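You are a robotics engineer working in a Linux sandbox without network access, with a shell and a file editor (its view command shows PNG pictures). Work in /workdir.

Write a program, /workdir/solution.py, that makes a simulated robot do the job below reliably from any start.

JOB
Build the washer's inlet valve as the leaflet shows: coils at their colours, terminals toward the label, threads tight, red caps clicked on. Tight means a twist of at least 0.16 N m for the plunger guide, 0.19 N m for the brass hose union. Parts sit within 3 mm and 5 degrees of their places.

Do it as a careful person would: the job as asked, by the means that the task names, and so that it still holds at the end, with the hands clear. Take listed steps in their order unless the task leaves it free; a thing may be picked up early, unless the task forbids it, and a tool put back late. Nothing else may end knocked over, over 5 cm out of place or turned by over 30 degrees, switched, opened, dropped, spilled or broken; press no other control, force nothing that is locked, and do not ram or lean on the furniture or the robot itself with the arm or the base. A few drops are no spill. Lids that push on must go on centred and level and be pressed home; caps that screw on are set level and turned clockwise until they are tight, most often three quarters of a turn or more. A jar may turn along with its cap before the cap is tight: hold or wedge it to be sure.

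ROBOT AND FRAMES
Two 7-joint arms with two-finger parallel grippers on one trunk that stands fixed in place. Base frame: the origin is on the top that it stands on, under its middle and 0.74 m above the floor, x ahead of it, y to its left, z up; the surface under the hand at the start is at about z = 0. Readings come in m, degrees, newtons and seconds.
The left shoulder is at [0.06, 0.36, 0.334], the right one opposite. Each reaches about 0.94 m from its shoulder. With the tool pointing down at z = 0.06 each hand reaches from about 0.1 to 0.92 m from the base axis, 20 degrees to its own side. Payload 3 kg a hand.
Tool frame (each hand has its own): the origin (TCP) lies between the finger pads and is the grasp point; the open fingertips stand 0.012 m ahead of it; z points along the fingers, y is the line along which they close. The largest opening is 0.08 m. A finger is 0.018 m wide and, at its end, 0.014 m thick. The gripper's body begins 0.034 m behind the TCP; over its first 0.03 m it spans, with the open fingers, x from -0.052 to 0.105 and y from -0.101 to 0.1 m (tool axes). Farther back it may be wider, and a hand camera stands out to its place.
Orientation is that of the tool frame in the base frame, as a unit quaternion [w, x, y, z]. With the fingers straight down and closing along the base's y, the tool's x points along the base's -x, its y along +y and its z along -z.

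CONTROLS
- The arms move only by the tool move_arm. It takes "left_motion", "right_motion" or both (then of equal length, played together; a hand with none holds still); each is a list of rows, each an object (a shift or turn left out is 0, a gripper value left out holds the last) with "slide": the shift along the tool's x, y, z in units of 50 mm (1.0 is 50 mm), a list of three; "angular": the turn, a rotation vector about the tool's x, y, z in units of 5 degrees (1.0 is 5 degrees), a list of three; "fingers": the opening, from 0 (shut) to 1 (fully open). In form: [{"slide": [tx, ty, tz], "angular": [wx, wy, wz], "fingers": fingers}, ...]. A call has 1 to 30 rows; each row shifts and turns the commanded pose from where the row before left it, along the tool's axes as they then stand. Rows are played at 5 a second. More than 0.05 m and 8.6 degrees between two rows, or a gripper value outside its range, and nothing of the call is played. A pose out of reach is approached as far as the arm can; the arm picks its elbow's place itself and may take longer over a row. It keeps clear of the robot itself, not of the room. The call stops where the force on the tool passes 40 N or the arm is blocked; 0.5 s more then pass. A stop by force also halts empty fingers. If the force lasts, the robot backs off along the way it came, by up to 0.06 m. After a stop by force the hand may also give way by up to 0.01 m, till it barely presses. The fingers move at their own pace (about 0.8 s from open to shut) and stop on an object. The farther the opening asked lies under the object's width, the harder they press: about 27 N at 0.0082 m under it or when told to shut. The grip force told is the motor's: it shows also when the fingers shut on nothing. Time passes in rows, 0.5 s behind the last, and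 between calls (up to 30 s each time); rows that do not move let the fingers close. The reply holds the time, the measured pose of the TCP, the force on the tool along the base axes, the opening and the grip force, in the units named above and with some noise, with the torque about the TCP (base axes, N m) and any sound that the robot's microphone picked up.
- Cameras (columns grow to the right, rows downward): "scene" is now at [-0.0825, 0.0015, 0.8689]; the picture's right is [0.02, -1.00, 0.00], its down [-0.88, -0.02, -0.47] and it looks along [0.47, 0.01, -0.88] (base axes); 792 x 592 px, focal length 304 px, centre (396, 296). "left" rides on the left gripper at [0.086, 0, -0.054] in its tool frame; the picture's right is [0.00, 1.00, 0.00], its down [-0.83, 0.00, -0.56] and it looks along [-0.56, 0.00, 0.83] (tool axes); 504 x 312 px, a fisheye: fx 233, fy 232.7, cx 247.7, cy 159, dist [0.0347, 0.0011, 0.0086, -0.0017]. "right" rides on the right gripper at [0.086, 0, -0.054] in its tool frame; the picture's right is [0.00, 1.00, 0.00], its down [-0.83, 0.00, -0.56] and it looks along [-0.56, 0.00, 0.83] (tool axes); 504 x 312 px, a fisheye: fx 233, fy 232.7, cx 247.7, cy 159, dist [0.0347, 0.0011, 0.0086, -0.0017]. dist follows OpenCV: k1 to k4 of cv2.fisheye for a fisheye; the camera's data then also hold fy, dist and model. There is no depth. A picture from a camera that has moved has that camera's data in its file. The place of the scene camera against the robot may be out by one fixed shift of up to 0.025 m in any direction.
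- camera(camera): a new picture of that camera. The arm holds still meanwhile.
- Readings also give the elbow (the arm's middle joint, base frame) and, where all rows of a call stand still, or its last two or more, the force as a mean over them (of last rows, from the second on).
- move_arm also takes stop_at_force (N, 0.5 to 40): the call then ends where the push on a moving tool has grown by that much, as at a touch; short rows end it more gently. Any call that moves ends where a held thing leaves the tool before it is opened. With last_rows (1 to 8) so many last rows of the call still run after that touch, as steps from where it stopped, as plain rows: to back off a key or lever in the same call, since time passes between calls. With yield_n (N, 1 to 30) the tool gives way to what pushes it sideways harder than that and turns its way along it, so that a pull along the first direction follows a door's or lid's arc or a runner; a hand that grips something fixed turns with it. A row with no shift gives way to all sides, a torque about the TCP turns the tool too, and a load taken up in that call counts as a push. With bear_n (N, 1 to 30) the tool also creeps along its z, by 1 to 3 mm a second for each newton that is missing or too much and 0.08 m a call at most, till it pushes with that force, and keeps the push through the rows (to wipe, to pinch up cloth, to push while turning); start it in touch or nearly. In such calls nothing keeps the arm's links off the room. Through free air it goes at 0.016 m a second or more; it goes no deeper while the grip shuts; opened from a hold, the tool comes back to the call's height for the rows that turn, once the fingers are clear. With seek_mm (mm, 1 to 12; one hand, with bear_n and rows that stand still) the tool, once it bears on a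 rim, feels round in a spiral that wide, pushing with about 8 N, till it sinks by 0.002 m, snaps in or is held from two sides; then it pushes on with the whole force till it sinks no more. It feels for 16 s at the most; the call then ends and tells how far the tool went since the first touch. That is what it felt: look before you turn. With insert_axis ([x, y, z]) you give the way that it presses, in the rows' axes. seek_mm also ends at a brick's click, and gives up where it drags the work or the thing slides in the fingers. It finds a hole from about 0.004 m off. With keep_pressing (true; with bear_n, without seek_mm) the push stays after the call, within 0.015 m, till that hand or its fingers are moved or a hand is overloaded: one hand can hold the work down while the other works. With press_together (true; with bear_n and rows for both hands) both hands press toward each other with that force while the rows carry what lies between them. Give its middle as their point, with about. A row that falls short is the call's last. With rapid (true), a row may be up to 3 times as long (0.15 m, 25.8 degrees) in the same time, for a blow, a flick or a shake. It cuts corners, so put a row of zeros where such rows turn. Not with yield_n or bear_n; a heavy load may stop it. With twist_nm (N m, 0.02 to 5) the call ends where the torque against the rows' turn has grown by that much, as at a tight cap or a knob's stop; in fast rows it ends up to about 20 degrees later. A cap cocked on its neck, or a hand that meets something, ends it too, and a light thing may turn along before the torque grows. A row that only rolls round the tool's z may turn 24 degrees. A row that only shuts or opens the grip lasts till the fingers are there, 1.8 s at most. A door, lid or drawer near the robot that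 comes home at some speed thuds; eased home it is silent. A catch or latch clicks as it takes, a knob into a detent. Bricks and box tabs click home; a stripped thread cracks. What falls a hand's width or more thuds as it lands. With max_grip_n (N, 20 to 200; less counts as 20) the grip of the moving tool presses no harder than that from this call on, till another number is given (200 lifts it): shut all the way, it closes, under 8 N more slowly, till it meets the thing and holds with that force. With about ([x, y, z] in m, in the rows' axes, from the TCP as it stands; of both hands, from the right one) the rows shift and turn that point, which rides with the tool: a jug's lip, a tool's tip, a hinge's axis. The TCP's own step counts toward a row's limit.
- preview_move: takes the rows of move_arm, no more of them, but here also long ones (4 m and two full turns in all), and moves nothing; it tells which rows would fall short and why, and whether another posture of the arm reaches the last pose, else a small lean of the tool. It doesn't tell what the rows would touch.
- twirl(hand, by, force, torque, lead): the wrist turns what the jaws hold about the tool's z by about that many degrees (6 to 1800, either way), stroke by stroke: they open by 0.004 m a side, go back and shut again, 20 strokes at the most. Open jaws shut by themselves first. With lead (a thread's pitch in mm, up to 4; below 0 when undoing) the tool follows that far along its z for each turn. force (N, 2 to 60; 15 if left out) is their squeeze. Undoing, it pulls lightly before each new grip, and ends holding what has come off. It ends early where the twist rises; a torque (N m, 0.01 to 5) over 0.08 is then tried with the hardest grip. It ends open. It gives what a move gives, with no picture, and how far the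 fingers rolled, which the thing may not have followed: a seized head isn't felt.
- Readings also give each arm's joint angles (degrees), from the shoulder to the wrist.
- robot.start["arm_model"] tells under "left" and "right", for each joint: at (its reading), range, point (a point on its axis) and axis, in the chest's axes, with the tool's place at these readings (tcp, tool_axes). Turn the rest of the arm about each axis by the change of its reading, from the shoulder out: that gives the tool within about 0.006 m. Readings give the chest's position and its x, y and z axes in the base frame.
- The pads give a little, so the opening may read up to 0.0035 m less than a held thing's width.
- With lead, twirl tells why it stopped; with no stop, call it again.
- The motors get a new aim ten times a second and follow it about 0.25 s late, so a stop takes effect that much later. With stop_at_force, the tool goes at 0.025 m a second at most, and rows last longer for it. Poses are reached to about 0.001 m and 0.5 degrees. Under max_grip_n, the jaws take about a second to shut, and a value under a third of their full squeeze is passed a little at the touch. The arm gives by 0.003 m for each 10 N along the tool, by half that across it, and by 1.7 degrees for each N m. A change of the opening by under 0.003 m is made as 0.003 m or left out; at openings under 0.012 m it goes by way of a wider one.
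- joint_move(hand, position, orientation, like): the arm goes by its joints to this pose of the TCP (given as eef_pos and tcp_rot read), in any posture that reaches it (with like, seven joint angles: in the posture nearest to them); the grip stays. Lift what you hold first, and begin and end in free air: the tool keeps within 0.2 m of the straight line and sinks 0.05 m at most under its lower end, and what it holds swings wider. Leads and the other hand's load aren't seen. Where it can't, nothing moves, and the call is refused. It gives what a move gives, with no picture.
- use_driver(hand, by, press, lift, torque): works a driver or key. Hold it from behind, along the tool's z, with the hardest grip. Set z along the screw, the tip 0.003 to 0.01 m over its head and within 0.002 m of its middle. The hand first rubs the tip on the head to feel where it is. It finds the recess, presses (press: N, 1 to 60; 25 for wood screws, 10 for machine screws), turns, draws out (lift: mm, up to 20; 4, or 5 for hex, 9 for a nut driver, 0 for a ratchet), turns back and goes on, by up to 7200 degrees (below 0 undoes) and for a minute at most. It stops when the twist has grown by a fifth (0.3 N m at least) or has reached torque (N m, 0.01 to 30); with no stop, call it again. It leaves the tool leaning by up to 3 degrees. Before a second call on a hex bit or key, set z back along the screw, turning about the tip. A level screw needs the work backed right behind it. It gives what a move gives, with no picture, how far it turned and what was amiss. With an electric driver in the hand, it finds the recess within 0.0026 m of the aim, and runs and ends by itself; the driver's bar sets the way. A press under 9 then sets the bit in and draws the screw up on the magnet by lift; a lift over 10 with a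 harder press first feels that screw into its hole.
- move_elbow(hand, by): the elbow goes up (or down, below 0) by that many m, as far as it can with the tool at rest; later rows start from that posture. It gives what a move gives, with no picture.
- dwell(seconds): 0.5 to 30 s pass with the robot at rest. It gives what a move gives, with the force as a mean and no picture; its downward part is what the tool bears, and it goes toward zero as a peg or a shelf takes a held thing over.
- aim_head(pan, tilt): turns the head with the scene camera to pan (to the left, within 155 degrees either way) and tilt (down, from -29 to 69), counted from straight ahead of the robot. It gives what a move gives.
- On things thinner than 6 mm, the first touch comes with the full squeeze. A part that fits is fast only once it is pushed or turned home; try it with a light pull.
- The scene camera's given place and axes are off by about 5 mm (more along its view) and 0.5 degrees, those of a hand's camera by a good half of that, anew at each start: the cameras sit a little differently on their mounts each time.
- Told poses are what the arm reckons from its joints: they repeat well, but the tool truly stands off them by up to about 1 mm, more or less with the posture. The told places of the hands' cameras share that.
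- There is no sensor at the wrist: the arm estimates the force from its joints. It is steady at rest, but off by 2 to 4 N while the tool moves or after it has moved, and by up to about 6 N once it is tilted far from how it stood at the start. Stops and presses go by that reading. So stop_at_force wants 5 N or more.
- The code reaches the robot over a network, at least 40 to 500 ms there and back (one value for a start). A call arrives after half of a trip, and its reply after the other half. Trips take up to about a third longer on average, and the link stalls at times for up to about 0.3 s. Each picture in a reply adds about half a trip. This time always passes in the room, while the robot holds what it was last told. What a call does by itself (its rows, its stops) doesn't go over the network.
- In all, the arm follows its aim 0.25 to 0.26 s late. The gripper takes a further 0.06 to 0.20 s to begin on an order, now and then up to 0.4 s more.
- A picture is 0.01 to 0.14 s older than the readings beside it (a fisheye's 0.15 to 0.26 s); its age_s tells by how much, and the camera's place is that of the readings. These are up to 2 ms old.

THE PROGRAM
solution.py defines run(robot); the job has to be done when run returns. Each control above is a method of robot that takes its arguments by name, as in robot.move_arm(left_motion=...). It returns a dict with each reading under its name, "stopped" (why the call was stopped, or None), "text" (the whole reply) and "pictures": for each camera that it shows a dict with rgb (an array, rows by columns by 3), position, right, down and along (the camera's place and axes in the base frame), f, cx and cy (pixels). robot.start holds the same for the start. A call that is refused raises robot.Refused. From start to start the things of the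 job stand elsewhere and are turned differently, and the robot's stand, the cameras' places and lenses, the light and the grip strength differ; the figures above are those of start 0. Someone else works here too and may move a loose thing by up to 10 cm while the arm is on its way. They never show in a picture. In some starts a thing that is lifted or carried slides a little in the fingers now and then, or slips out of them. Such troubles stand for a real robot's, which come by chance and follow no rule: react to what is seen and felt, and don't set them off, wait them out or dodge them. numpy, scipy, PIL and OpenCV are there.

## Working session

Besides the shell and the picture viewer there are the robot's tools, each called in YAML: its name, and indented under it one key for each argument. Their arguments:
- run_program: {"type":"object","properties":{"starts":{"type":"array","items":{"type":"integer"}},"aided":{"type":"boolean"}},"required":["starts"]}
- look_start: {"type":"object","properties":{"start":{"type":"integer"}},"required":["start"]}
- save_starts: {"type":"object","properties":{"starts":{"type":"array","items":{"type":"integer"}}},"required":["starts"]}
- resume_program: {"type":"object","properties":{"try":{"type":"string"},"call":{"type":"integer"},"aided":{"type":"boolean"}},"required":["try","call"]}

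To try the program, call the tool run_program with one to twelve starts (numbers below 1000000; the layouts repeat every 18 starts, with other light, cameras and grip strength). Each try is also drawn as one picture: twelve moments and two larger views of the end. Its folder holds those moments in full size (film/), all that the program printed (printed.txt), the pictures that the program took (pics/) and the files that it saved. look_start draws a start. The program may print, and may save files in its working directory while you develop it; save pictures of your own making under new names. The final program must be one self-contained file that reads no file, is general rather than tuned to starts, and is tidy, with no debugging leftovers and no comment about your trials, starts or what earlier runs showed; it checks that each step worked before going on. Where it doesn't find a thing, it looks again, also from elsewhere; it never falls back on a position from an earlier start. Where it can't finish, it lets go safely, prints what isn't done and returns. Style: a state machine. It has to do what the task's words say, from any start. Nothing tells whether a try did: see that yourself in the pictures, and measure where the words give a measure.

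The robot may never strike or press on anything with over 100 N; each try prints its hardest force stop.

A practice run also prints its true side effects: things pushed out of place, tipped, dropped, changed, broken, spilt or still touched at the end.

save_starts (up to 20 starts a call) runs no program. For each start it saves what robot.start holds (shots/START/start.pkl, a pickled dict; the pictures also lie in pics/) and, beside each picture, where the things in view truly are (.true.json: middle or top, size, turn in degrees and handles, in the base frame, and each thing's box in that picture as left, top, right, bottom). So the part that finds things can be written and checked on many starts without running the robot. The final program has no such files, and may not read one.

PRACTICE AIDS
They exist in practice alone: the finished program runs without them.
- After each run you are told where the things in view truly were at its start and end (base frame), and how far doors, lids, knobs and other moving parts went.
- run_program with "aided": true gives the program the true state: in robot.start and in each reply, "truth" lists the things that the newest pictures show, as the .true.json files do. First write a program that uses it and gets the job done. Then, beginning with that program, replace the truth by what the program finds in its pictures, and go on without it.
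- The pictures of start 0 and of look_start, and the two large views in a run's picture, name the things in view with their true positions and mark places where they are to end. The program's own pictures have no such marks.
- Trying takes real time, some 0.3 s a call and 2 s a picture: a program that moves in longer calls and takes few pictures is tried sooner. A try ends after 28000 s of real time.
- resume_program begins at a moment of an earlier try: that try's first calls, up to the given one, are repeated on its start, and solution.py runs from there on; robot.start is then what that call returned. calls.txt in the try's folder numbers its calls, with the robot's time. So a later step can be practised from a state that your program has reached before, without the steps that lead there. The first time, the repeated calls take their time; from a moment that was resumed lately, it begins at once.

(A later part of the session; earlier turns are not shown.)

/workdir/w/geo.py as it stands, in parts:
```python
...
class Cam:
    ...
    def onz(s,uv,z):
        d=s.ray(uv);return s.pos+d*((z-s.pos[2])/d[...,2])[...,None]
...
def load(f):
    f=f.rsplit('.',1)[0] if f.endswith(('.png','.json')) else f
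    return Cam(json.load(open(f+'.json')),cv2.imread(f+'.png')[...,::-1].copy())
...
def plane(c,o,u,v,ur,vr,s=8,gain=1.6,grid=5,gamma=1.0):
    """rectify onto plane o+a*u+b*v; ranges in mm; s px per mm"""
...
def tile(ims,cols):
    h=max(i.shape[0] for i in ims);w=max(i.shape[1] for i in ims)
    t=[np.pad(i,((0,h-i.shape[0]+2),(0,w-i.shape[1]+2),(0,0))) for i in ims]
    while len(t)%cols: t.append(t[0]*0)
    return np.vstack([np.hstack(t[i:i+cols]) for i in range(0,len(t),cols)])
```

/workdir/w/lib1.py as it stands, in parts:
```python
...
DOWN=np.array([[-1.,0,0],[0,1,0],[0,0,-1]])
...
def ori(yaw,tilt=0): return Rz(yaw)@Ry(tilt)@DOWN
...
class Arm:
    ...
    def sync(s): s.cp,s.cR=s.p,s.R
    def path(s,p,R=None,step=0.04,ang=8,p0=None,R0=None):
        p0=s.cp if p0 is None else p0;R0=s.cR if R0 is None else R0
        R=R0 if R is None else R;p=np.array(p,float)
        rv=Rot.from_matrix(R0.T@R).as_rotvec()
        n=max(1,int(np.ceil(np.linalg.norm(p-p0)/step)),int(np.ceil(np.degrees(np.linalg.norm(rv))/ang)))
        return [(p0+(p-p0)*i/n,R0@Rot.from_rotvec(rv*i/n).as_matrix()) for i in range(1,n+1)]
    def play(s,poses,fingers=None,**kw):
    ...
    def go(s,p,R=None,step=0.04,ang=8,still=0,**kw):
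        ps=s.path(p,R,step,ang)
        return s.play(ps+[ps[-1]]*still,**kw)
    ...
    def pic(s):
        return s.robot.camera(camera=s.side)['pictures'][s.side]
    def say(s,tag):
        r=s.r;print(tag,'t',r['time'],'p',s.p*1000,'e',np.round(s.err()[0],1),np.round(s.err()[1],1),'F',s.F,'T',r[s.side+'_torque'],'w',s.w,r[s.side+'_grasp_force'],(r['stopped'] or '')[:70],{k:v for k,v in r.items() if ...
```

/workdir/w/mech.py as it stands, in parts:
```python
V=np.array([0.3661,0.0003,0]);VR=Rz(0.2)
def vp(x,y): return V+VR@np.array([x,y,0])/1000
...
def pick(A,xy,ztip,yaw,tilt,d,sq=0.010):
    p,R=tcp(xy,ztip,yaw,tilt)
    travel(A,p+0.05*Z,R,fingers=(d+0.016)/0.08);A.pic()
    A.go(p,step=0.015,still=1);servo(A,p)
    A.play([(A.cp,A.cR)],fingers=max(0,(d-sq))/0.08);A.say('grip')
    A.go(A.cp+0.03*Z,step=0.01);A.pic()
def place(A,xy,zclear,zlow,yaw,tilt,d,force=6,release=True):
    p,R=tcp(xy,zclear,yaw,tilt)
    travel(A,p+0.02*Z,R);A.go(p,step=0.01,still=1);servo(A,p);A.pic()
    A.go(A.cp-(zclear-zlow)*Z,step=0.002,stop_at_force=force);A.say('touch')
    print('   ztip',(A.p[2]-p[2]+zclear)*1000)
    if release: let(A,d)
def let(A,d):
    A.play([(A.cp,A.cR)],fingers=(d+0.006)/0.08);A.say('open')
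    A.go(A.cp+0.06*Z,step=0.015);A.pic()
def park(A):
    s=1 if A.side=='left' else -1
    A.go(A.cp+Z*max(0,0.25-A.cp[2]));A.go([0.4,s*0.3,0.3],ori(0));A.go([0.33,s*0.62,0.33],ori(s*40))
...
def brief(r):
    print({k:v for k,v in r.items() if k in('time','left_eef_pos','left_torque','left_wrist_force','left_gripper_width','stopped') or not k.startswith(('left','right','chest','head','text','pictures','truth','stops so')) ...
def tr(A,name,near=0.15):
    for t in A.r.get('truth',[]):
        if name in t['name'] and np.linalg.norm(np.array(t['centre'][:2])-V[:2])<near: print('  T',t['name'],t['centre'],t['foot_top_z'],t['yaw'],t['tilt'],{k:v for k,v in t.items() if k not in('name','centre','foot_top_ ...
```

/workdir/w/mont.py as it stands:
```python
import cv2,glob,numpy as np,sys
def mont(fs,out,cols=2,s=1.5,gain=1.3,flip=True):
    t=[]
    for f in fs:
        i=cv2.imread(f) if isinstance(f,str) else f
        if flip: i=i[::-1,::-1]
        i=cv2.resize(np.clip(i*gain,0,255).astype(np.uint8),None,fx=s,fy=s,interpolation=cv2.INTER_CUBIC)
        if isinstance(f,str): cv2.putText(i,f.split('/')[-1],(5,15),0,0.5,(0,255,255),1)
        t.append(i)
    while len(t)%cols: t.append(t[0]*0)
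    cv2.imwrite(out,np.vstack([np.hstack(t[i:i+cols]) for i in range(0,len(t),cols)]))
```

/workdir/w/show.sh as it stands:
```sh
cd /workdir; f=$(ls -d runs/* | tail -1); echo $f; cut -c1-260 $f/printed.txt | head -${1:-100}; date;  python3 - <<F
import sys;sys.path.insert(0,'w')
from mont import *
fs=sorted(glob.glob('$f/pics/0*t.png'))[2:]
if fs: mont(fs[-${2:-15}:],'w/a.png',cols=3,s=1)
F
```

```bash
cd /workdir; sed -i "s#pics/0\*t.png#pics/*t.png#" w/show.sh; bash w/show.sh 60 15 | cut -c1-220
```

```text
runs/014_start9
129.53632363581937
   servo 4 [ 0.1 -0.2  0.1]
grip t 408.5 p [ 254.1 -210.2   52. ] e [-0.9  0.2 -0. ] [0.5 0.1 0.1] F [-1.9  0.6  0.3] T [-0.08, -0.19, -0.05] w 0.0154 43.1  {'stops so far': '1, the hardest at 40 N'}
   servo 4 [ 0.3 -0.6  0.2]
touch t 428.3 p [365.7  -0.1  96.2] e [0. 0. 0.] [0. 0. 0.] F [-1.6 -0.6 -1. ] T [0.07, -0.21, -0.01] w 0.0154 42.6 stopped in row 22 (left hand): the force on the tool changed by as muc {'stops so far': '1, the hardest 
   ztip 84.19999999999999
{'stopped': None, 'time': 495.0, 'left_eef_pos': [0.3651, 0.0003, 0.0921], 'left_wrist_force': [-2.0, -0.6, -1.1], 'left_torque': [0.05, -0.21, 0.0], 'left_gripper_width': 0.0252, 'fingers rolled': 1140.0, 'strokes': 7}
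{'stopped': 'the twist at the wrist rose to the torque asked for', 'time': 529.4, 'left_eef_pos': [0.3651, 0.0002, 0.0908], 'left_wrist_force': [-1.7, 0.8, 0.0], 'left_torque': [-0.06, -0.34, 0.0], 'left_gripper_width': 
{'stopped': 'the twist at the wrist rose to the torque asked for', 'time': 541.5, 'left_eef_pos': [0.3651, 0.0, 0.0907], 'left_wrist_force': [-0.6, 0.4, 0.4], 'left_torque': [0.07, -0.11, -0.08], 'left_gripper_width': 0.
  T plunger guide [0.365, 0.0, 0.071] [0.042, 0.099] -47.0 0 {}
  T plunger guide [0.365, 0.058, 0.071] [0.042, 0.099] -98.0 0 {}
yaw -118.3081988787286 [7.3, 19.3, 38.6, 141.2, -29.1, 26.6, -47.5]
   servo 4 [ 0.2  0.4 -0. ]
grip t 558.8 p [ 188.3 -217.2   51.8] e [-0.8  0.6 -0.2] [0.  0.  0.1] F [-1.6 -0.6  0.2] T [0.02, -0.23, -0.03] w 0.0154 42.6  {'stops so far': '1, the hardest at 40 N'}
   servo 4 [ 0.8  0.7 -0.1]
touch t 577.0 p [366.6 -58.  110.7] e [0. 0. 0.] [0. 0. 0.] F [-1.2  0.2 -0.6] T [-0.01, -0.24, -0.06] w 0.0154 43.2 stopped in row 15 (left hand): the force on the tool changed by as muc {'stops so far': '1, the hardest
   ztip 98.7
{'stopped': None, 'time': 644.0, 'left_eef_pos': [0.3649, -0.058, 0.1056], 'left_wrist_force': [-1.4, -0.5, -0.4], 'left_torque': [0.17, -0.2, 0.01], 'left_gripper_width': 0.0255, 'fingers rolled': 1140.0, 'strokes': 7}
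{'stopped': 'the twist at the wrist rose to the torque asked for', 'time': 693.8, 'left_eef_pos': [0.3652, -0.0575, 0.1054], 'left_wrist_force': [-2.1, -0.8, -1.2], 'left_torque': [0.18, -0.21, -0.01], 'left_gripper_widt
{'stopped': 'the twist at the wrist rose to the torque asked for', 'time': 707.5, 'left_eef_pos': [0.3653, -0.058, 0.1055], 'left_wrist_force': [-1.4, -0.3, -0.6], 'left_torque': [0.12, -0.29, 0.02], 'left_gripper_width'
  T plunger guide [0.365, -0.058, 0.071] [0.042, 0.099] -67.0 0 {}
  T plunger guide [0.365, 0.0, 0.071] [0.042, 0.099] -47.0 0 {}
  T plunger guide [0.365, 0.058, 0.071] [0.042, 0.099] -98.0 0 {}
yaw -153.1778821404765 [9.5, 24.2, 41.9, 132.6, -30.4, 32.6, -78.1]
   servo 2 [-0.2  0.1 -0.4]
grip t 723.7 p [ 357.6 -261.9   29.9] e [ 1.1 -0.  -0.1] [0.1 0.1 0.3] F [-2.1 -0.9 -0.8] T [0.11, -0.12, -0.02] w 0.0353 41.3  {'stops so far': '1, the hardest at 40 N'}
   servo 1 [-0.2  0.2 -0.2]
touch t 734.3 p [365.4  -0.  121.8] e [0. 0. 0.] [0. 0. 0.] F [-0.5 -0.9  0. ] T [0.1, -0.01, -0.05] w 0.0353 41.2 stopped in row 6 (left hand): the force on the tool changed by as much {'stops so far': '1, the hardest a
   ztip 109.8
open t 736.1 p [366.2  -0.3 122. ] e [ 0.8 -0.3  0.2] [0. 0. 0.] F [-1.2 -0.1  0.5] T [0.07, 0.03, 0.04] w 0.0423 0.0  {'stops so far': '1, the hardest at 40 N'}
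  T yellow coil [0.358, 0.0, 0.076] [0.063, 0.089] -88.0 0 {}
   servo 4 [-0.6 -0.5 -0.6]
grip t 755.5 p [ 281.7 -272.9   29.4] e [ 0.2  0.1 -0.6] [0.1 0.2 0.3] F [-1.8 -0.9 -0.9] T [0.12, -0.24, 0.07] w 0.0353 39.1  {'stops so far': '1, the hardest at 40 N'}
   servo 4 [0.2 0.  0.6]
touch t 772.1 p [365.   58.1 120.9] e [0. 0. 0.] [0. 0. 0.] F [-2. -1. -2.] T [0.09, -0.14, 0.08] w 0.0353 39.1 stopped in row 7 (left hand): the force on the tool changed by as much {'stops so far': '1, the hardest at 4
   ztip 108.89999999999998
open t 773.4 p [366.4  59.  120.9] e [1.4 0.9 0. ] [-0.   0.1  0. ] F [-2.1 -0.8 -0.8] T [0.02, -0.21, 0.0] w 0.0423 0.0  {'stops so far': '1, the hardest at 40 N'}
  T blue coil [0.358, 0.058, 0.076] [0.063, 0.089] -90.0 0 {}
  T yellow coil [0.358, 0.0, 0.076] [0.063, 0.089] -88.0 0 {}
   servo 4 [0.4 0.4 1.6]
grip t 793.8 p [ 207.8 -281.4   31.5] e [2.  0.2 1.5] [-0.2  0.1  0.1] F [-1.9 -0.1 -1. ] T [0.0, -0.25, 0.0] w 0.0353 38.4  {'stops so far': '1, the hardest at 40 N'}
   servo 1 [-0.2 -0.2  0.2]
touch t 807.8 p [366.5 -58.2  90.1] e [0. 0. 0.] [0. 0. 0.] F [-1.5  0.2  0.4] T [0.14, -0.01, -0.11] w 0.0353 38.0 stopped in row 23 (left hand): the force on the tool changed by as muc {'stops so far': '1, the hardest 
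   ztip 78.1
open t 809.1 p [366.7 -57.3  90.8] e [0.2 0.9 0.7] [-0.2 -0.   0. ] F [-1.8  2.9  0.8] T [-0.03, 0.03, -0.05] w 0.042 0.2  {'stops so far': '1, the hardest at 40 N'}
  T blue coil [0.358, 0.058, 0.076] [0.063, 0.089] -90.0 0 {}
  T yellow coil [0.358, 0.0, 0.076] [0.063, 0.089] -88.0 0 {}
  T green coil [0.359, -0.058, 0.076] [0.063, 0.089] -90.0 0 {}
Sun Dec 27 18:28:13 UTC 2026
```

View /workdir/w/a.png

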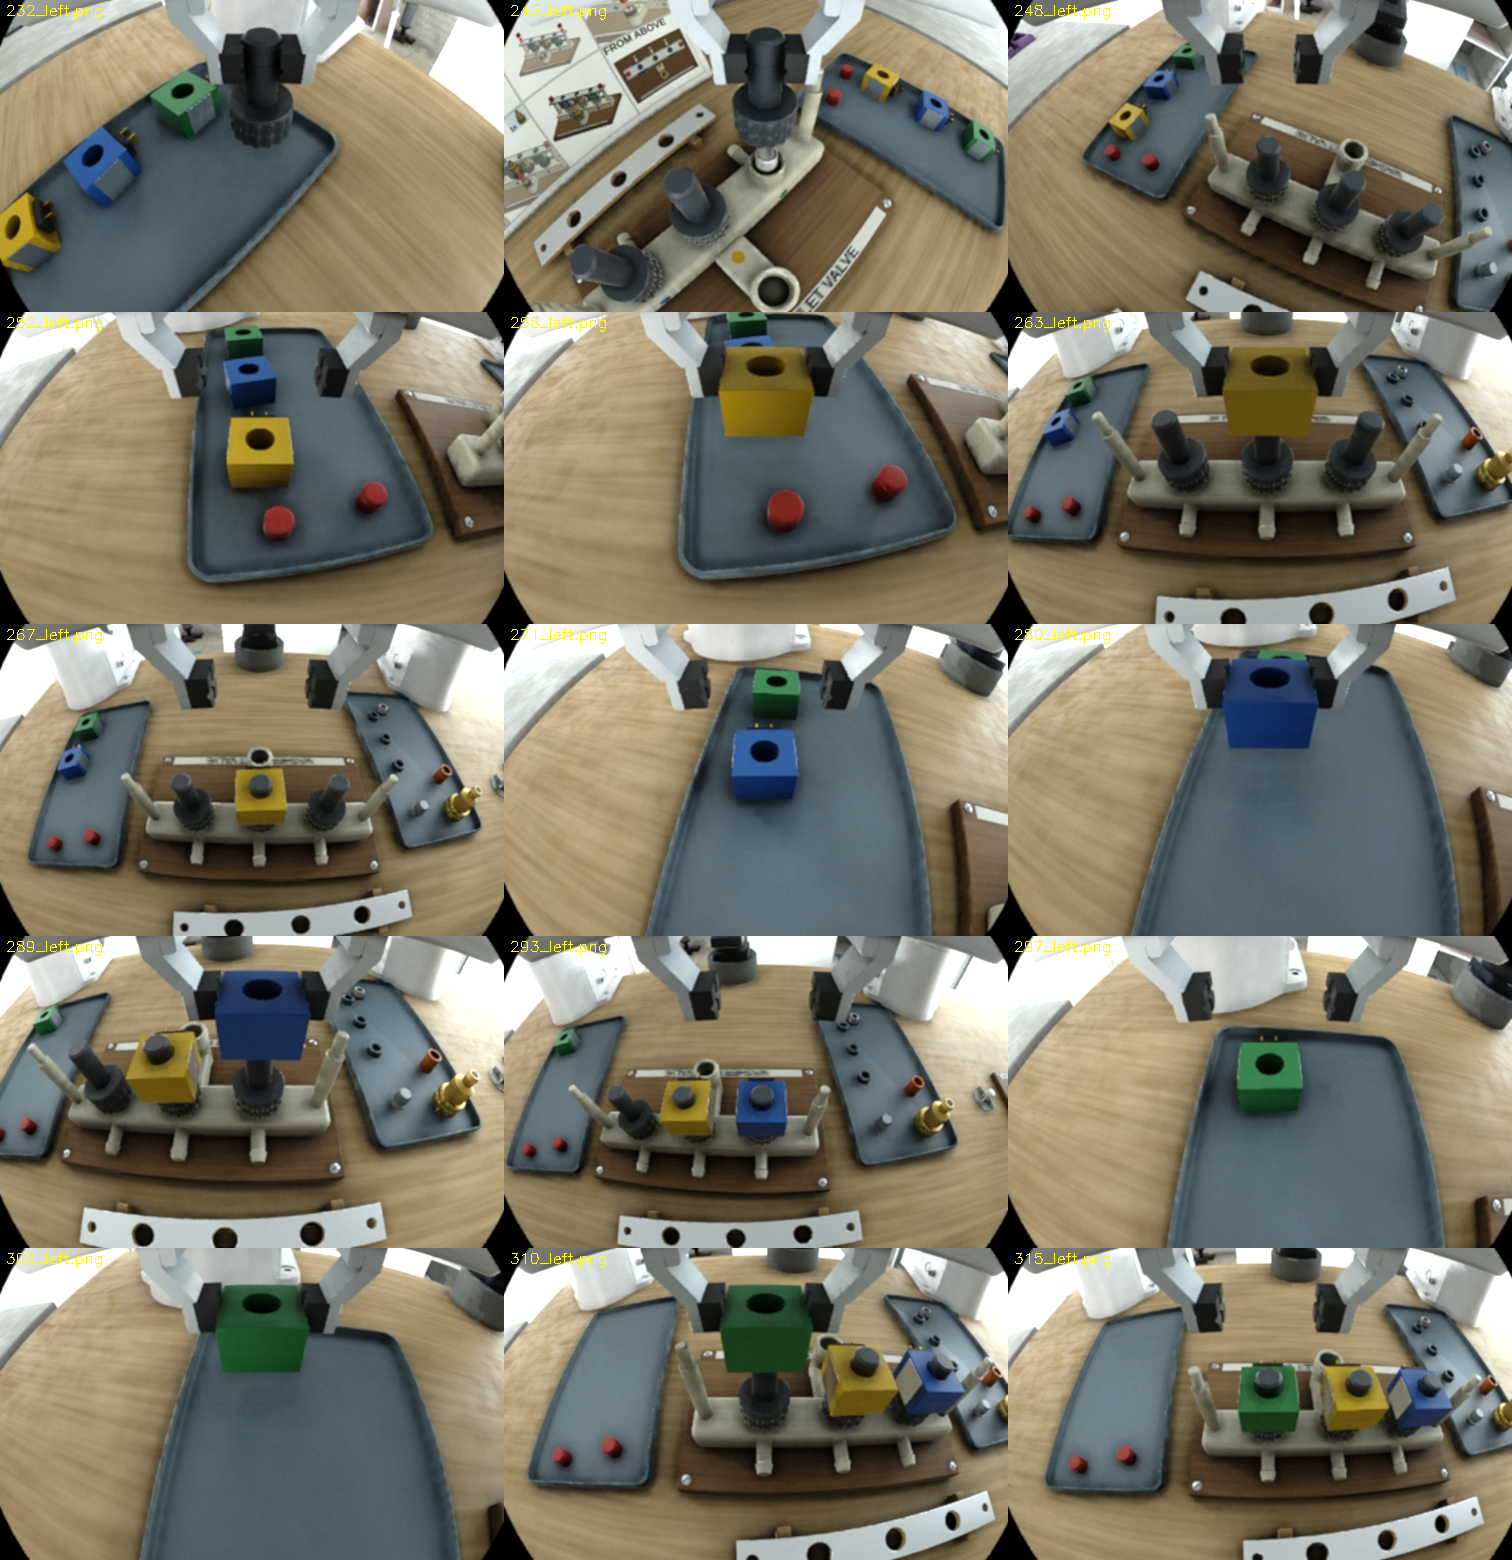

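```bash
cd /workdir; python3 - <<'F'
import json,sys,numpy as np
sys.path.insert(0,'w')
from geo import *
for s in range(18):
    T={}
    for c in ['scene','left','right']:
        d=json.load(open(f'shots/{s}/pics/000_{c}.true.json'))
        for t in d.get('things',d): T[t['name']]=t
    b=T.get('clamp bar');l=T.get('inlet valve leaflet')
    if l is None: print(s,'no leaflet',b and (b['centre'],b['yaw']));continue
    a=np.radians(l['yaw']+90);n=np.array([np.cos(a),np.sin(a)])
    gap=(np.array(l['centre'][:2])-b['centre'][:2])@n-l['size'][1]/2
    print(s,'bar',b['centre'],b['yaw'],'leaf',l['centre'],l['yaw'],l['size'],'gap %.3f'%gap)
c=load('shots/9/pics/000_scene.png')
for uv,z in [((233,169),.265),((391,147),.265),((267,272),0),((403,249),0)]: print(c.onz(uv,z))
F
ls runs/014_start9/film; cat runs/014_start9/calls.txt | tail -2
```

```text
0 no leaflet ([0.482, -0.001, 0.017], -87.0)
1 no leaflet ([0.461, 0.012, 0.017], -90.0)
2 no leaflet ([0.462, 0.004, 0.017], -92.0)
3 no leaflet ([0.481, -0.059, 0.017], -101.0)
4 no leaflet ([0.462, 0.003, 0.017], -90.0)
5 no leaflet ([0.471, 0.002, 0.017], -98.0)
6 no leaflet ([0.465, 0.013, 0.017], -93.0)
7 no leaflet ([0.471, 0.053, 0.017], -82.0)
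8 no leaflet ([0.466, 0.015, 0.017], -96.0)
9 bar [0.461, 0.037, 0.017] -87.0 leaf [0.619, 0.085, 0.133] -88.0 [0.42, 0.193, 0.265] gap 0.063
10 no leaflet ([0.471, 0.073, 0.017], -99.0)
11 no leaflet ([0.474, -0.002, 0.017], -86.0)
12 no leaflet ([0.475, -0.019, 0.017], -90.0)
13 no leaflet ([0.468, 0.038, 0.017], -82.0)
14 no leaflet ([0.461, 0.006, 0.017], -92.0)
15 no leaflet ([0.471, -0.526, 0.017], -92.0)
16 no leaflet ([0.477, -0.506, 0.017], -102.0)
17 no leaflet ([0.46, 0.017, 0.017], -92.0)
[0.65720623 0.27417288 0.265     ]
[ 0.66609295 -0.13703775  0.265     ]
[0.5105126  0.27919458 0.        ]
[ 5.19911846e-01 -1.46581748e-01  1.11022302e-16]
00_236s.png
01_276s.png
02_361s.png
03_387s.png
04_409s.png
05_495s.png
06_557s.png
07_644s.png
08_694s.png
09_730s.png
10_811s.png
11_813s.png
268 811.4 s camera
269 812.6 s move_arm
```

View /workdir/runs/014_start9/film.png

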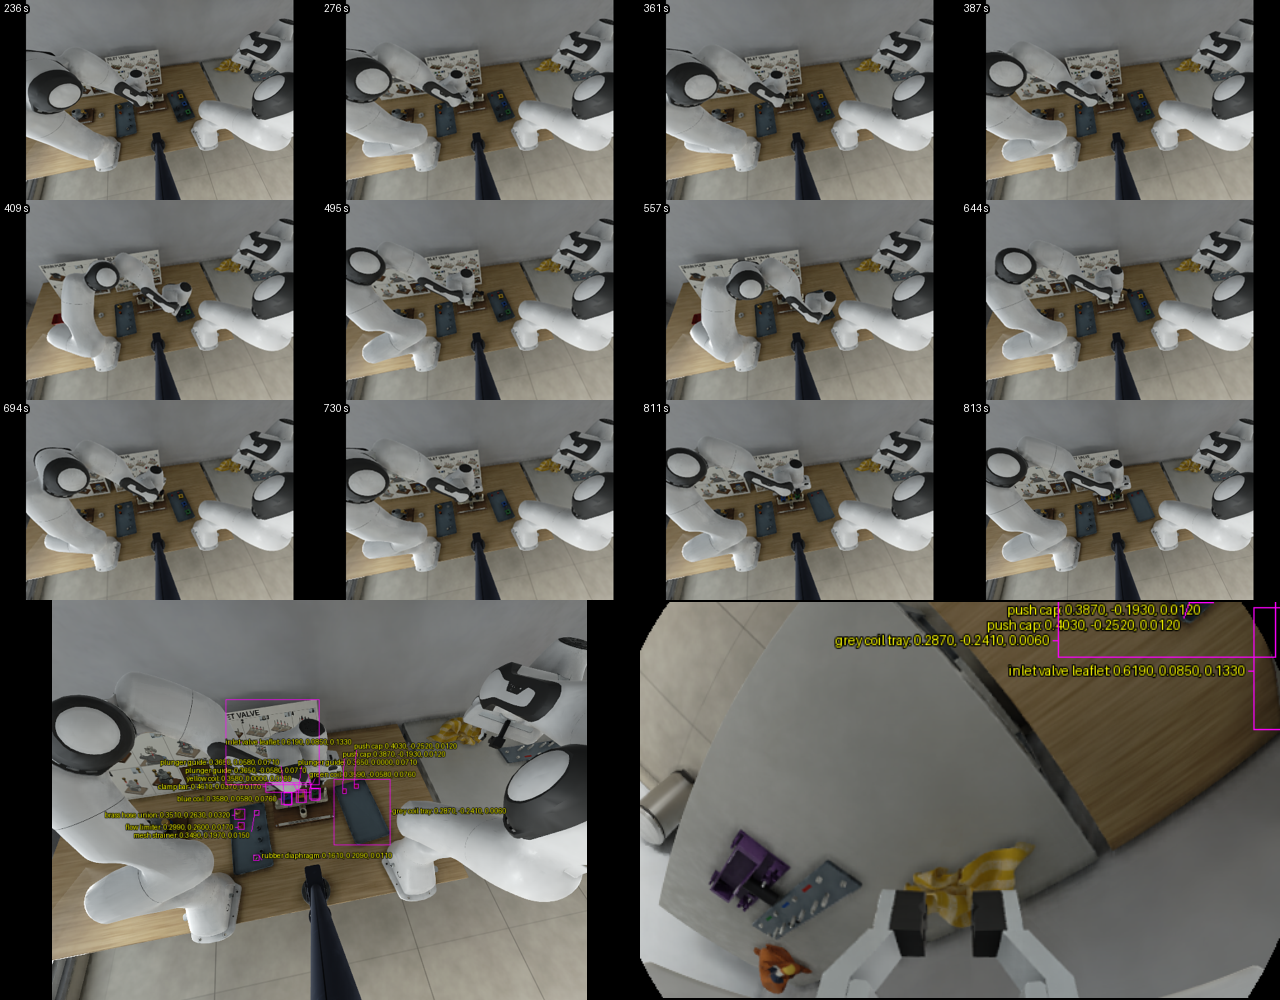

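```bash
cd /workdir; python3 - <<'F'
import json,sys,numpy as np,cv2
sys.path.insert(0,'w')
from geo import *
ims=[]
for s in range(18):
    c=load(f'shots/{s}/pics/000_scene.png')
    d=json.load(open(f'shots/{s}/pics/000_scene.true.json'))
    b=[t for t in d.get('things',d) if t['name']=='clamp bar'][0]
    y0=-520 if b['centre'][1]<-0.3 else 0
    im=plane(c,[0,y0/1000,0.0],[0,-1,0],[1,0,0],(-480,480),(-40,640),s=0.54,gain=1.0,grid=1000)
    im=np.clip(im*(110/im.mean()),0,255).astype(np.uint8)
    for x in (0.1,0.2,0.52):
        cv2.line(im,(0,int((640-x*1000)*.54)),(999,int((640-x*1000)*.54)),(0,0,255),1)
    cv2.putText(im,str(s),(30,40),0,1,(0,0,255),2)
    ims.append(im)
cv2.imwrite('w/a.png',tile(ims[:9],3));cv2.imwrite('w/b.png',tile(ims[9:],3))
F
```

```text
(no output)
```

View /workdir/w/a.png

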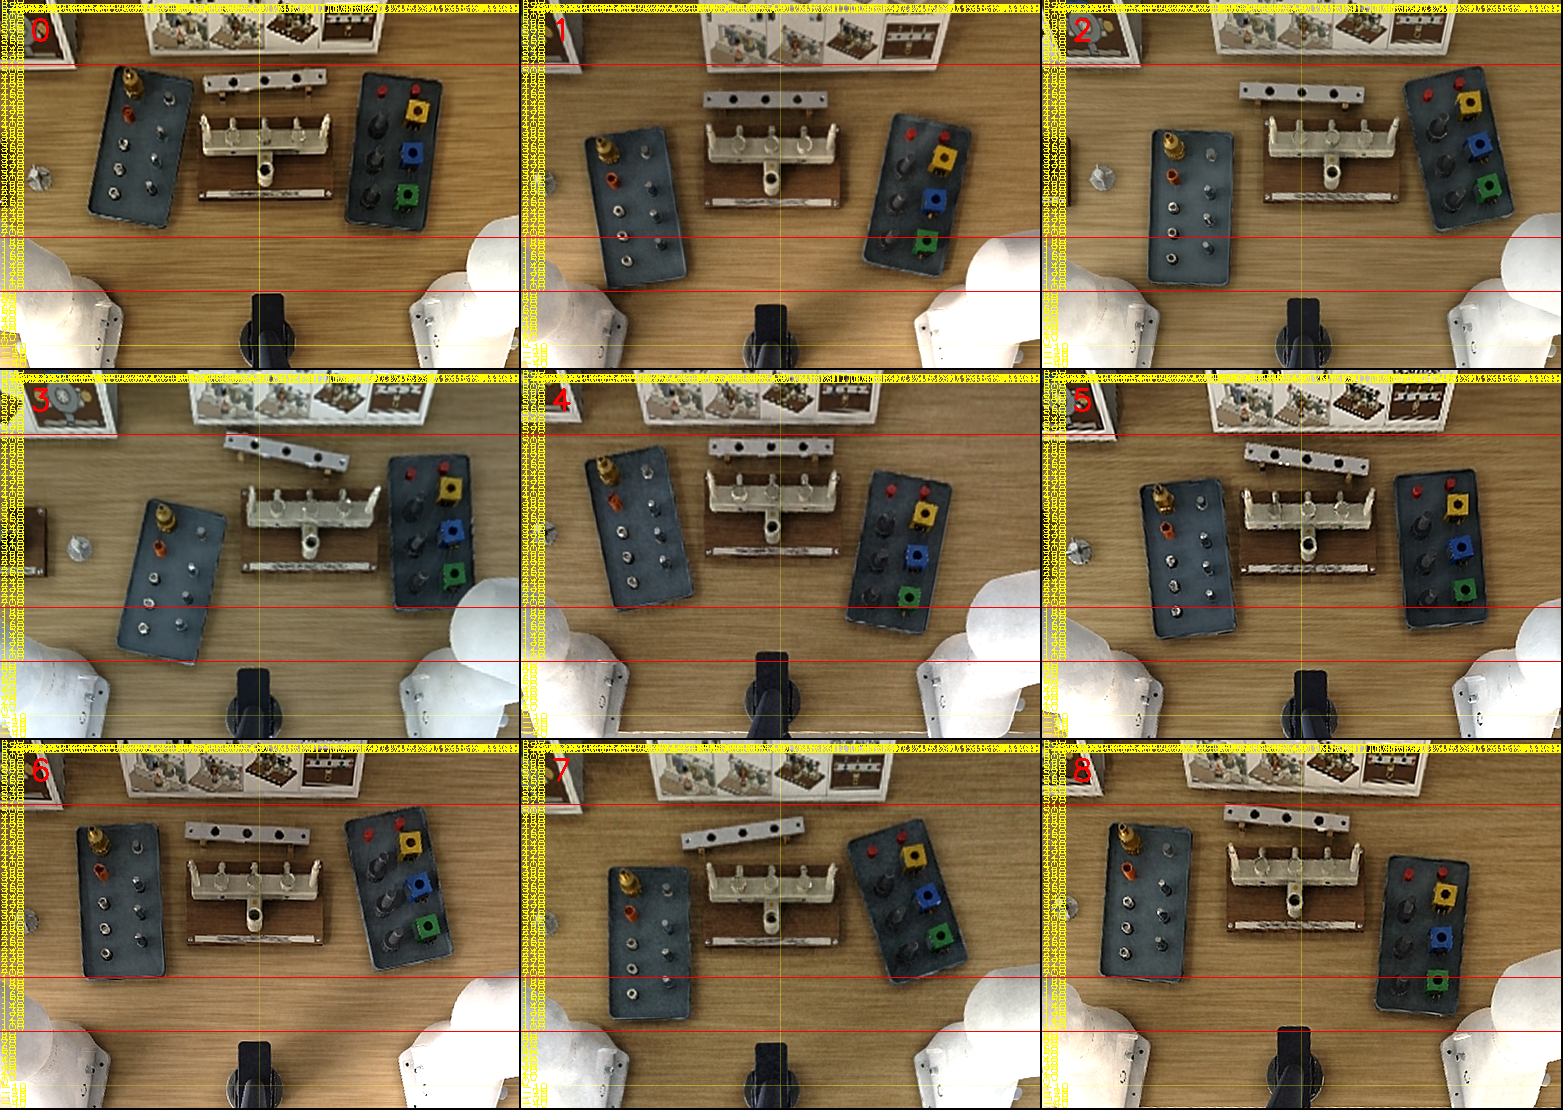

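View /workdir/w/b.png

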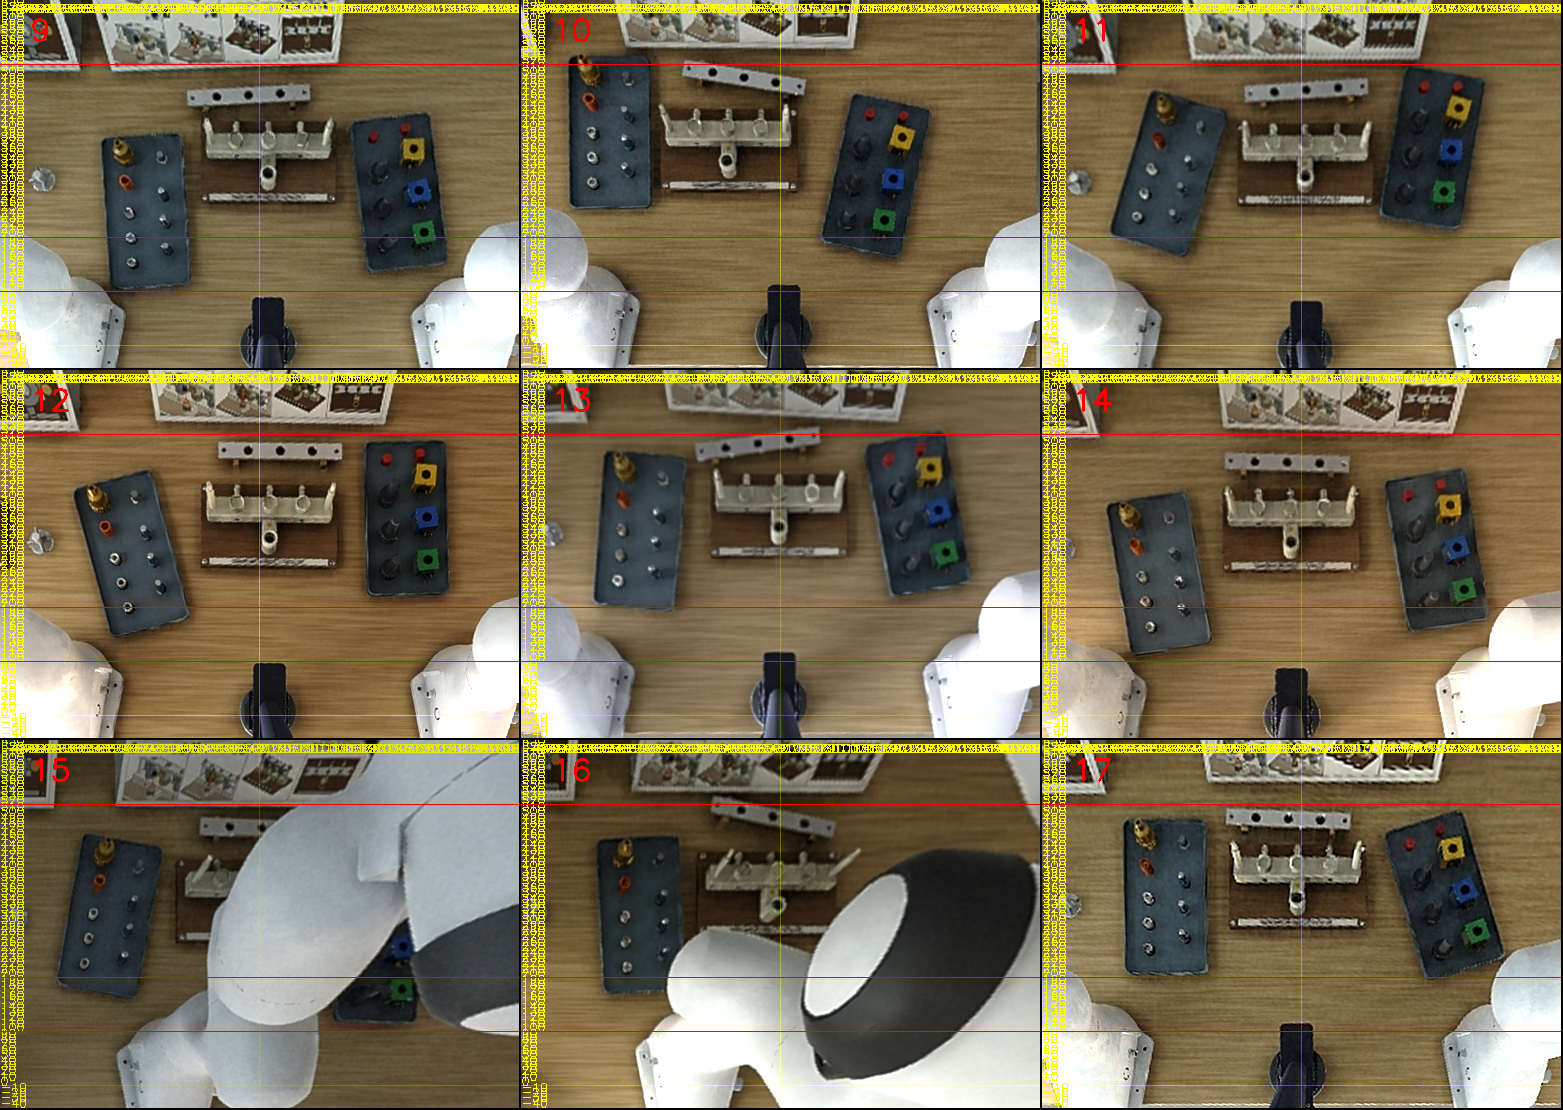

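```bash
cd /workdir; sed -i 's/V=np.array(\[0.3661,0.0003,0\])/V=np.array([0.3654,0.0001,0])/' w/mech.py; cat >> w/mech.py <<'F'
def screw(A,tq,lead=2.0):
    for i in range(3):
        r=A.robot.twirl(hand=A.side,by=1800,force=60,torque=tq,lead=lead);brief(r);A.r=r;A.sync()
        if r['stopped']: break
    r=A.robot.twirl(hand=A.side,by=45,force=60,torque=tq,lead=lead);brief(r);A.r=r;A.sync()
def yaw_of(A): 
    R=A.R@DOWN.T;return np.degrees(np.arctan2(R[1,0],R[0,0]))
F
cat w/lib1.py w/mech.py > solution.py; cat >> solution.py <<'F'
def run(robot):
    L=Arm(robot,'left');Rr=Arm(robot,'right')
    L.go(L.cp+0.05*Z,ori(-120));L.go(L.cp,ori(-60))
    pick(L,(.387,-.193),0.008,-60,0,0.016)
    place(L,vp(0,-102.4),0.113,0.09,-60,0,0.016,force=8,release=False);L.pic();tr(L,'cap')
    for f in (8,12,16,22,28):
        L.play([(L.cp,L.cR)]*6,bear_n=f);L.sync();L.say('bear%d'%f);L.r=robot.dwell(seconds=0.5);tr(L,'cap')
    let(L,0.016)
    L.go(L.cp+0.03*Z,ori(0))
    I=vp(-62,0)
    pick(L,(.299,.26),0.021,0,0,0.018)
    place(L,I,0.074,0.053,0,0,0.018);L.go(L.cp);tr(L,'limiter')
    pick(L,(.349,.197),0.017,0,0,0.013)
    place(L,I,0.075,0.053,0,0,0.013);L.go(L.cp);tr(L,'strainer');tr(L,'limiter')
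    pick(L,(.351,.263),0.048,0,0,0.013)
    place(L,I,0.125,0.08,0,0,0.013,release=False);L.pic();L.r=robot.dwell(seconds=0.5);tr(L,'union')
    r=robot.twirl(hand='left',by=360,force=60,torque=0.25,lead=2.0);brief(r);L.r=r;L.sync();tr(L,'union')
    screw(L,0.25);tr(L,'union')
    for tq in (0.3,0.35):
        r=robot.twirl(hand='left',by=30,force=60,torque=tq,lead=2.0);brief(r);L.r=r;L.sync();tr(L,'union');print(yaw_of(L))
    L.go(L.cp+0.06*Z);L.pic();L.go(L.cp);tr(L,'')
F
```

```text
(no output)
```

resume_program:
  try: "014_start9"
  call: 269
  aided: true

```text
start 9: the program ran to its end; ended at 864 s after 29 calls; force stops 0; side effects: none; picture: runs/015_start9/film.png
truly, at the start (base frame, m): rubber diaphragm middle [0.155, 0.25, 0.011], turned 94.0 degrees; blue coil middle [0.276, -0.274, 0.017], turned -75.0 degrees; rubber diaphragm middle [0.201, 0.253, 0.011], turned 94.0 degrees; yellow coil middle [0.351, -0.262, 0.017], turned -89.0 degrees; rubber diaphragm middle [0.247, 0.256, 0.011], turned 94.0 degrees; green coil middle [0.201, -0.283, 0.017], turned -79.0 degrees; clamp bar middle [0.461, 0.037, 0.017], turned -87.0 degrees; flow limiter middle [0.299, 0.26, 0.017], turned 94.0 degrees; mesh strainer middle [0.349, 0.197, 0.015], turned 94.0 degrees; plunger guide middle [0.189, -0.218, 0.033], turned 97.0 degrees; plunger guide middle [0.254, -0.21, 0.033], turned 97.0 degrees; plunger guide middle [0.32, -0.202, 0.033], turned 97.0 degrees; push cap middle [0.387, -0.193, 0.012], turned 97.0 degrees; push cap middle [0.403, -0.252, 0.012], turned 97.0 degrees; brass hose union middle [0.351, 0.263, 0.032], turned 94.0 degrees; inlet valve leaflet middle [0.619, 0.085, 0.133], turned -88.0 degrees
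truly, at the end (base frame, m): blue coil middle [0.358, 0.058, 0.076], turned -90.0 degrees; yellow coil middle [0.358, 0.0, 0.076], turned -88.0 degrees; green coil middle [0.359, -0.058, 0.076], turned -90.0 degrees; clamp bar middle [0.461, 0.037, 0.017], turned -87.0 degrees; plunger guide middle [0.365, -0.058, 0.071], turned -67.0 degrees; plunger guide middle [0.365, 0.0, 0.071], turned -47.0 degrees; plunger guide middle [0.365, 0.058, 0.071], turned -98.0 degrees; push cap middle [0.365, -0.102, 0.102], turned 87.0 degrees; push cap middle [0.403, -0.252, 0.012], turned 97.0 degrees; grey seal tray middle [0.252, 0.226, 0.007], turned -86.0 degrees; new impeller middle [0.313, 0.42, 0.012], turned -70.0 degrees; thumb nut middle [0.323, 0.508, 0.088], turned -90.0 degrees; bar rest middle [0.461, 0.037, 0.007], turned -87.0 degrees; pump housing middle [0.311, 0.56, 0.091], turned -90.0 degrees; thumb nut middle [0.323, 0.612, 0.088], turned -90.0 degrees; inlet valve leaflet middle [0.619, 0.085, 0.133], turned -88.0 degrees
   servo 0 [0.  0.  0.1]
grip t 824.3 p [ 387.  -193.1   20.4] e [ 0.  -0.1  0.4] [-0.2 -0.1 -0. ] F [-1.3  0.3  0.4] T [-0.04, -0.05, 0.09] w 0.015 36.0  {'stops so far': '1, the hardest at 40 N'}
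   servo 1 [0.1 0.2 0.3]
touch t 834.0 p [ 365.8 -102.5  120.3] e [0. 0. 0.] [0. 0. 0.] F [-2.5 -0.3  1.1] T [0.13, -0.22, 0.08] w 0.015 36.7 stopped in row 5 (left hand): the force on the tool changed by as much {'stops so far': '1, the hardest at 40 N'}
   ztip 108.30000000000001
  T push cap [0.366, -0.103, 0.112] [0.104, 0.119] 97.0 0 {}
bear8 t 836.6 p [ 365.1 -102.   116. ] e [0. 0. 0.] [0. 0. 0.] F [-4.7  2.   1.3] T [0.1, -0.16, 0.06] w 0.015 36.4  {'stops so far': '1, the hardest at 40 N'}
  T push cap [0.366, -0.102, 0.107] [0.099, 0.115] 97.0 0 {}
bear12 t 840.1 p [ 364.8 -101.5  110.6] e [0. 0. 0.] [0. 0. 0.] F [-8.2  4.4 10.5] T [0.12, -0.02, 0.02] w 0.015 36.5  {'heard': 'snap', 'stops so far': '1, the hardest at 40 N'}
  T push cap [0.365, -0.102, 0.102] [0.095, 0.11] 95.0 0 {}
bear16 t 843.6 p [ 365.  -101.6  110.5] e [0. 0. 0.] [0. 0. 0.] F [-7.9  5.4 15.2] T [0.12, -0.11, 0.01] w 0.015 36.3  {'stops so far': '1, the hardest at 40 N'}
  T push cap [0.365, -0.102, 0.102] [0.094, 0.11] 94.0 0 {}
bear22 t 847.0 p [ 365.1 -102.   109.9] e [0. 0. 0.] [0. 0. 0.] F [-9.   7.2 21.2] T [0.11, -0.1, -0.02] w 0.015 36.4  {'stops so far': '1, the hardest at 40 N'}
  T push cap [0.365, -0.102, 0.102] [0.094, 0.11] 92.0 0 {}
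bear28 t 850.5 p [ 365.6 -103.2  106.9] e [0. 0. 0.] [0. 0. 0.] F [-6.7  7.3 25.2] T [0.04, -0.02, 0.1] w 0.0154 37.2  {'stops so far': '1, the hardest at 40 N'}
  T push cap [0.365, -0.102, 0.102] [0.094, 0.11] 89.0 0 {}
open t 854.1 p [ 365.6 -103.4  106.3] e [ 0.  -0.2 -0.6] [ 0.1  0.1 -0. ] F [-2.3  0.4  0.5] T [-0.02, -0.27, -0.05] w 0.0217 0.0  {'stops so far': '1, the hardest at 40 N'}
SHORT time: 864.2
left_eef_pos: [0.298, 0.2601, 0.0755]
left_tcp_rot: [-0.002, 0.0, 1.0, 0.003]
left_wrist_force: [-1.7, -0.3, -1.1]
left_torque: [0.13, -0.15, -0.08]
left_gripper_width: 0.0339
left_grasp_force: 0.1
left_joint angles: [-34.6, -87.3, 103.2, 172.7, 102.4, 85.7, -27.4]
left_elbow: [-0.1551, 
short t 864.2 p [298.  260.1  75.5] e [-1.   0.1 -7.5] [0.3 0.2 0. ] F [-1.7 -0.3 -1.1] T [0.13, -0.15, -0.08] w 0.0339 0.1  {'stops so far': '1, the hardest at 40 N'}
```

```bash
cd /workdir; bash w/show.sh 90 21 | sed "s/'stops so far': '1, the hardest at 40 N'//" | cut -c1-250
```

```text
runs/015_start9
   servo 0 [0.  0.  0.1]
grip t 824.3 p [ 387.  -193.1   20.4] e [ 0.  -0.1  0.4] [-0.2 -0.1 -0. ] F [-1.3  0.3  0.4] T [-0.04, -0.05, 0.09] w 0.015 36.0  {}
   servo 1 [0.1 0.2 0.3]
touch t 834.0 p [ 365.8 -102.5  120.3] e [0. 0. 0.] [0. 0. 0.] F [-2.5 -0.3  1.1] T [0.13, -0.22, 0.08] w 0.015 36.7 stopped in row 5 (left hand): the force on the tool changed by as much {}
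   ztip 108.30000000000001
  T push cap [0.366, -0.103, 0.112] [0.104, 0.119] 97.0 0 {}
bear8 t 836.6 p [ 365.1 -102.   116. ] e [0. 0. 0.] [0. 0. 0.] F [-4.7  2.   1.3] T [0.1, -0.16, 0.06] w 0.015 36.4  {}
  T push cap [0.366, -0.102, 0.107] [0.099, 0.115] 97.0 0 {}
bear12 t 840.1 p [ 364.8 -101.5  110.6] e [0. 0. 0.] [0. 0. 0.] F [-8.2  4.4 10.5] T [0.12, -0.02, 0.02] w 0.015 36.5  {'heard': 'snap', }
  T push cap [0.365, -0.102, 0.102] [0.095, 0.11] 95.0 0 {}
bear16 t 843.6 p [ 365.  -101.6  110.5] e [0. 0. 0.] [0. 0. 0.] F [-7.9  5.4 15.2] T [0.12, -0.11, 0.01] w 0.015 36.3  {}
  T push cap [0.365, -0.102, 0.102] [0.094, 0.11] 94.0 0 {}
bear22 t 847.0 p [ 365.1 -102.   109.9] e [0. 0. 0.] [0. 0. 0.] F [-9.   7.2 21.2] T [0.11, -0.1, -0.02] w 0.015 36.4  {}
  T push cap [0.365, -0.102, 0.102] [0.094, 0.11] 92.0 0 {}
bear28 t 850.5 p [ 365.6 -103.2  106.9] e [0. 0. 0.] [0. 0. 0.] F [-6.7  7.3 25.2] T [0.04, -0.02, 0.1] w 0.0154 37.2  {}
  T push cap [0.365, -0.102, 0.102] [0.094, 0.11] 89.0 0 {}
open t 854.1 p [ 365.6 -103.4  106.3] e [ 0.  -0.2 -0.6] [ 0.1  0.1 -0. ] F [-2.3  0.4  0.5] T [-0.02, -0.27, -0.05] w 0.0217 0.0  {}
SHORT time: 864.2
left_eef_pos: [0.298, 0.2601, 0.0755]
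left_tcp_rot: [-0.002, 0.0, 1.0, 0.003]
left_wrist_force: [-1.7, -0.3, -1.1]
left_torque: [0.13, -0.15, -0.08]
left_gripper_width: 0.0339
left_grasp_force: 0.1
left_joint angles: [-34.6, -87.3, 103.2, 172.7, 102.4, 85.7, -27.4]
left_elbow: [-0.1551, 
short t 864.2 p [298.  260.1  75.5] e [-1.   0.1 -7.5] [0.3 0.2 0. ] F [-1.7 -0.3 -1.1] T [0.13, -0.15, -0.08] w 0.0339 0.1  {}
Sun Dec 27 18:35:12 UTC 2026
```

View /workdir/w/a.png

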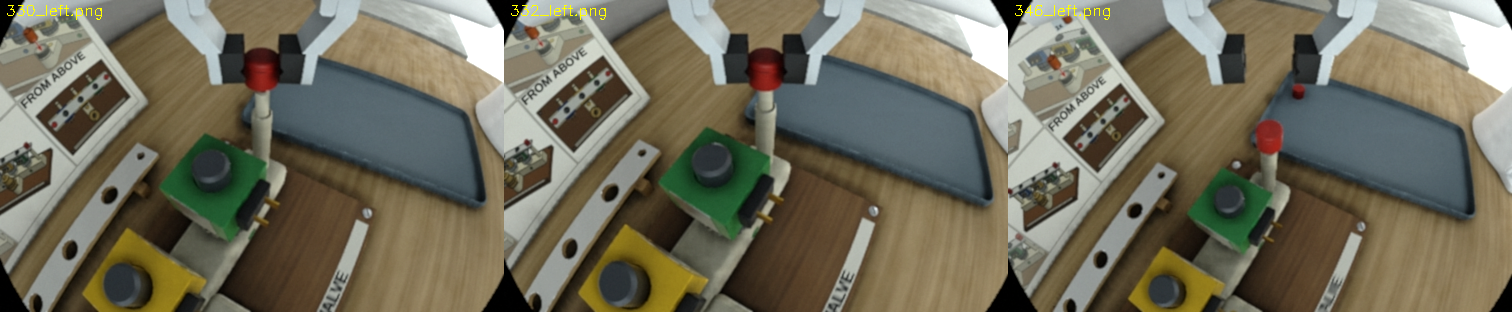

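```bash
cd /workdir; tail -5 runs/015_start9/calls.txt; cat w/lib1.py w/mech.py > solution.py; cat >> solution.py <<'F'
def run(robot):
    L=Arm(robot,'left');Rr=Arm(robot,'right')
    L.go(L.cp+0.05*Z,ori(0));park(L)
    L=Rr;L.sync();L.go([0.4,-0.3,0.3],ori(0));L.go([0.38,-0.1,0.25],ori(45))
    I=vp(-62,0)
    pick(L,(.299,.26),0.021,135,0,0.018)
    L.go(L.cp+0.1*Z,ori(60))
    place(L,I,0.074,0.053,0,0,0.018);L.go(L.cp);tr(L,'limiter')
    L.go(L.cp+0.05*Z,ori(60))
    pick(L,(.349,.197),0.017,90,0,0.013)
    place(L,I,0.075,0.053,0,0,0.013);L.go(L.cp);tr(L,'strainer');tr(L,'limiter')
    pick(L,(.351,.263),0.048,90,0,0.013)
    place(L,I,0.125,0.08,0,0,0.013,release=False);L.pic();L.r=robot.dwell(seconds=0.5);tr(L,'union')
    r=robot.twirl(hand='right',by=360,force=60,torque=0.25,lead=2.0);brief(r);L.r=r;L.sync();tr(L,'union')
    screw(L,0.25);tr(L,'union')
    for tq in (0.3,0.35):
        r=robot.twirl(hand='right',by=30,force=60,torque=tq,lead=2.0);brief(r);L.r=r;L.sync();tr(L,'union');print(yaw_of(L))
    L.go(L.cp+0.06*Z);L.pic();L.go(L.cp);tr(L,'')
F
```

```text
294 854.1 s move_arm
295 855.8 s move_arm
296 856.1 s camera
297 858.8 s move_arm
298 864.2 s move_arm
```

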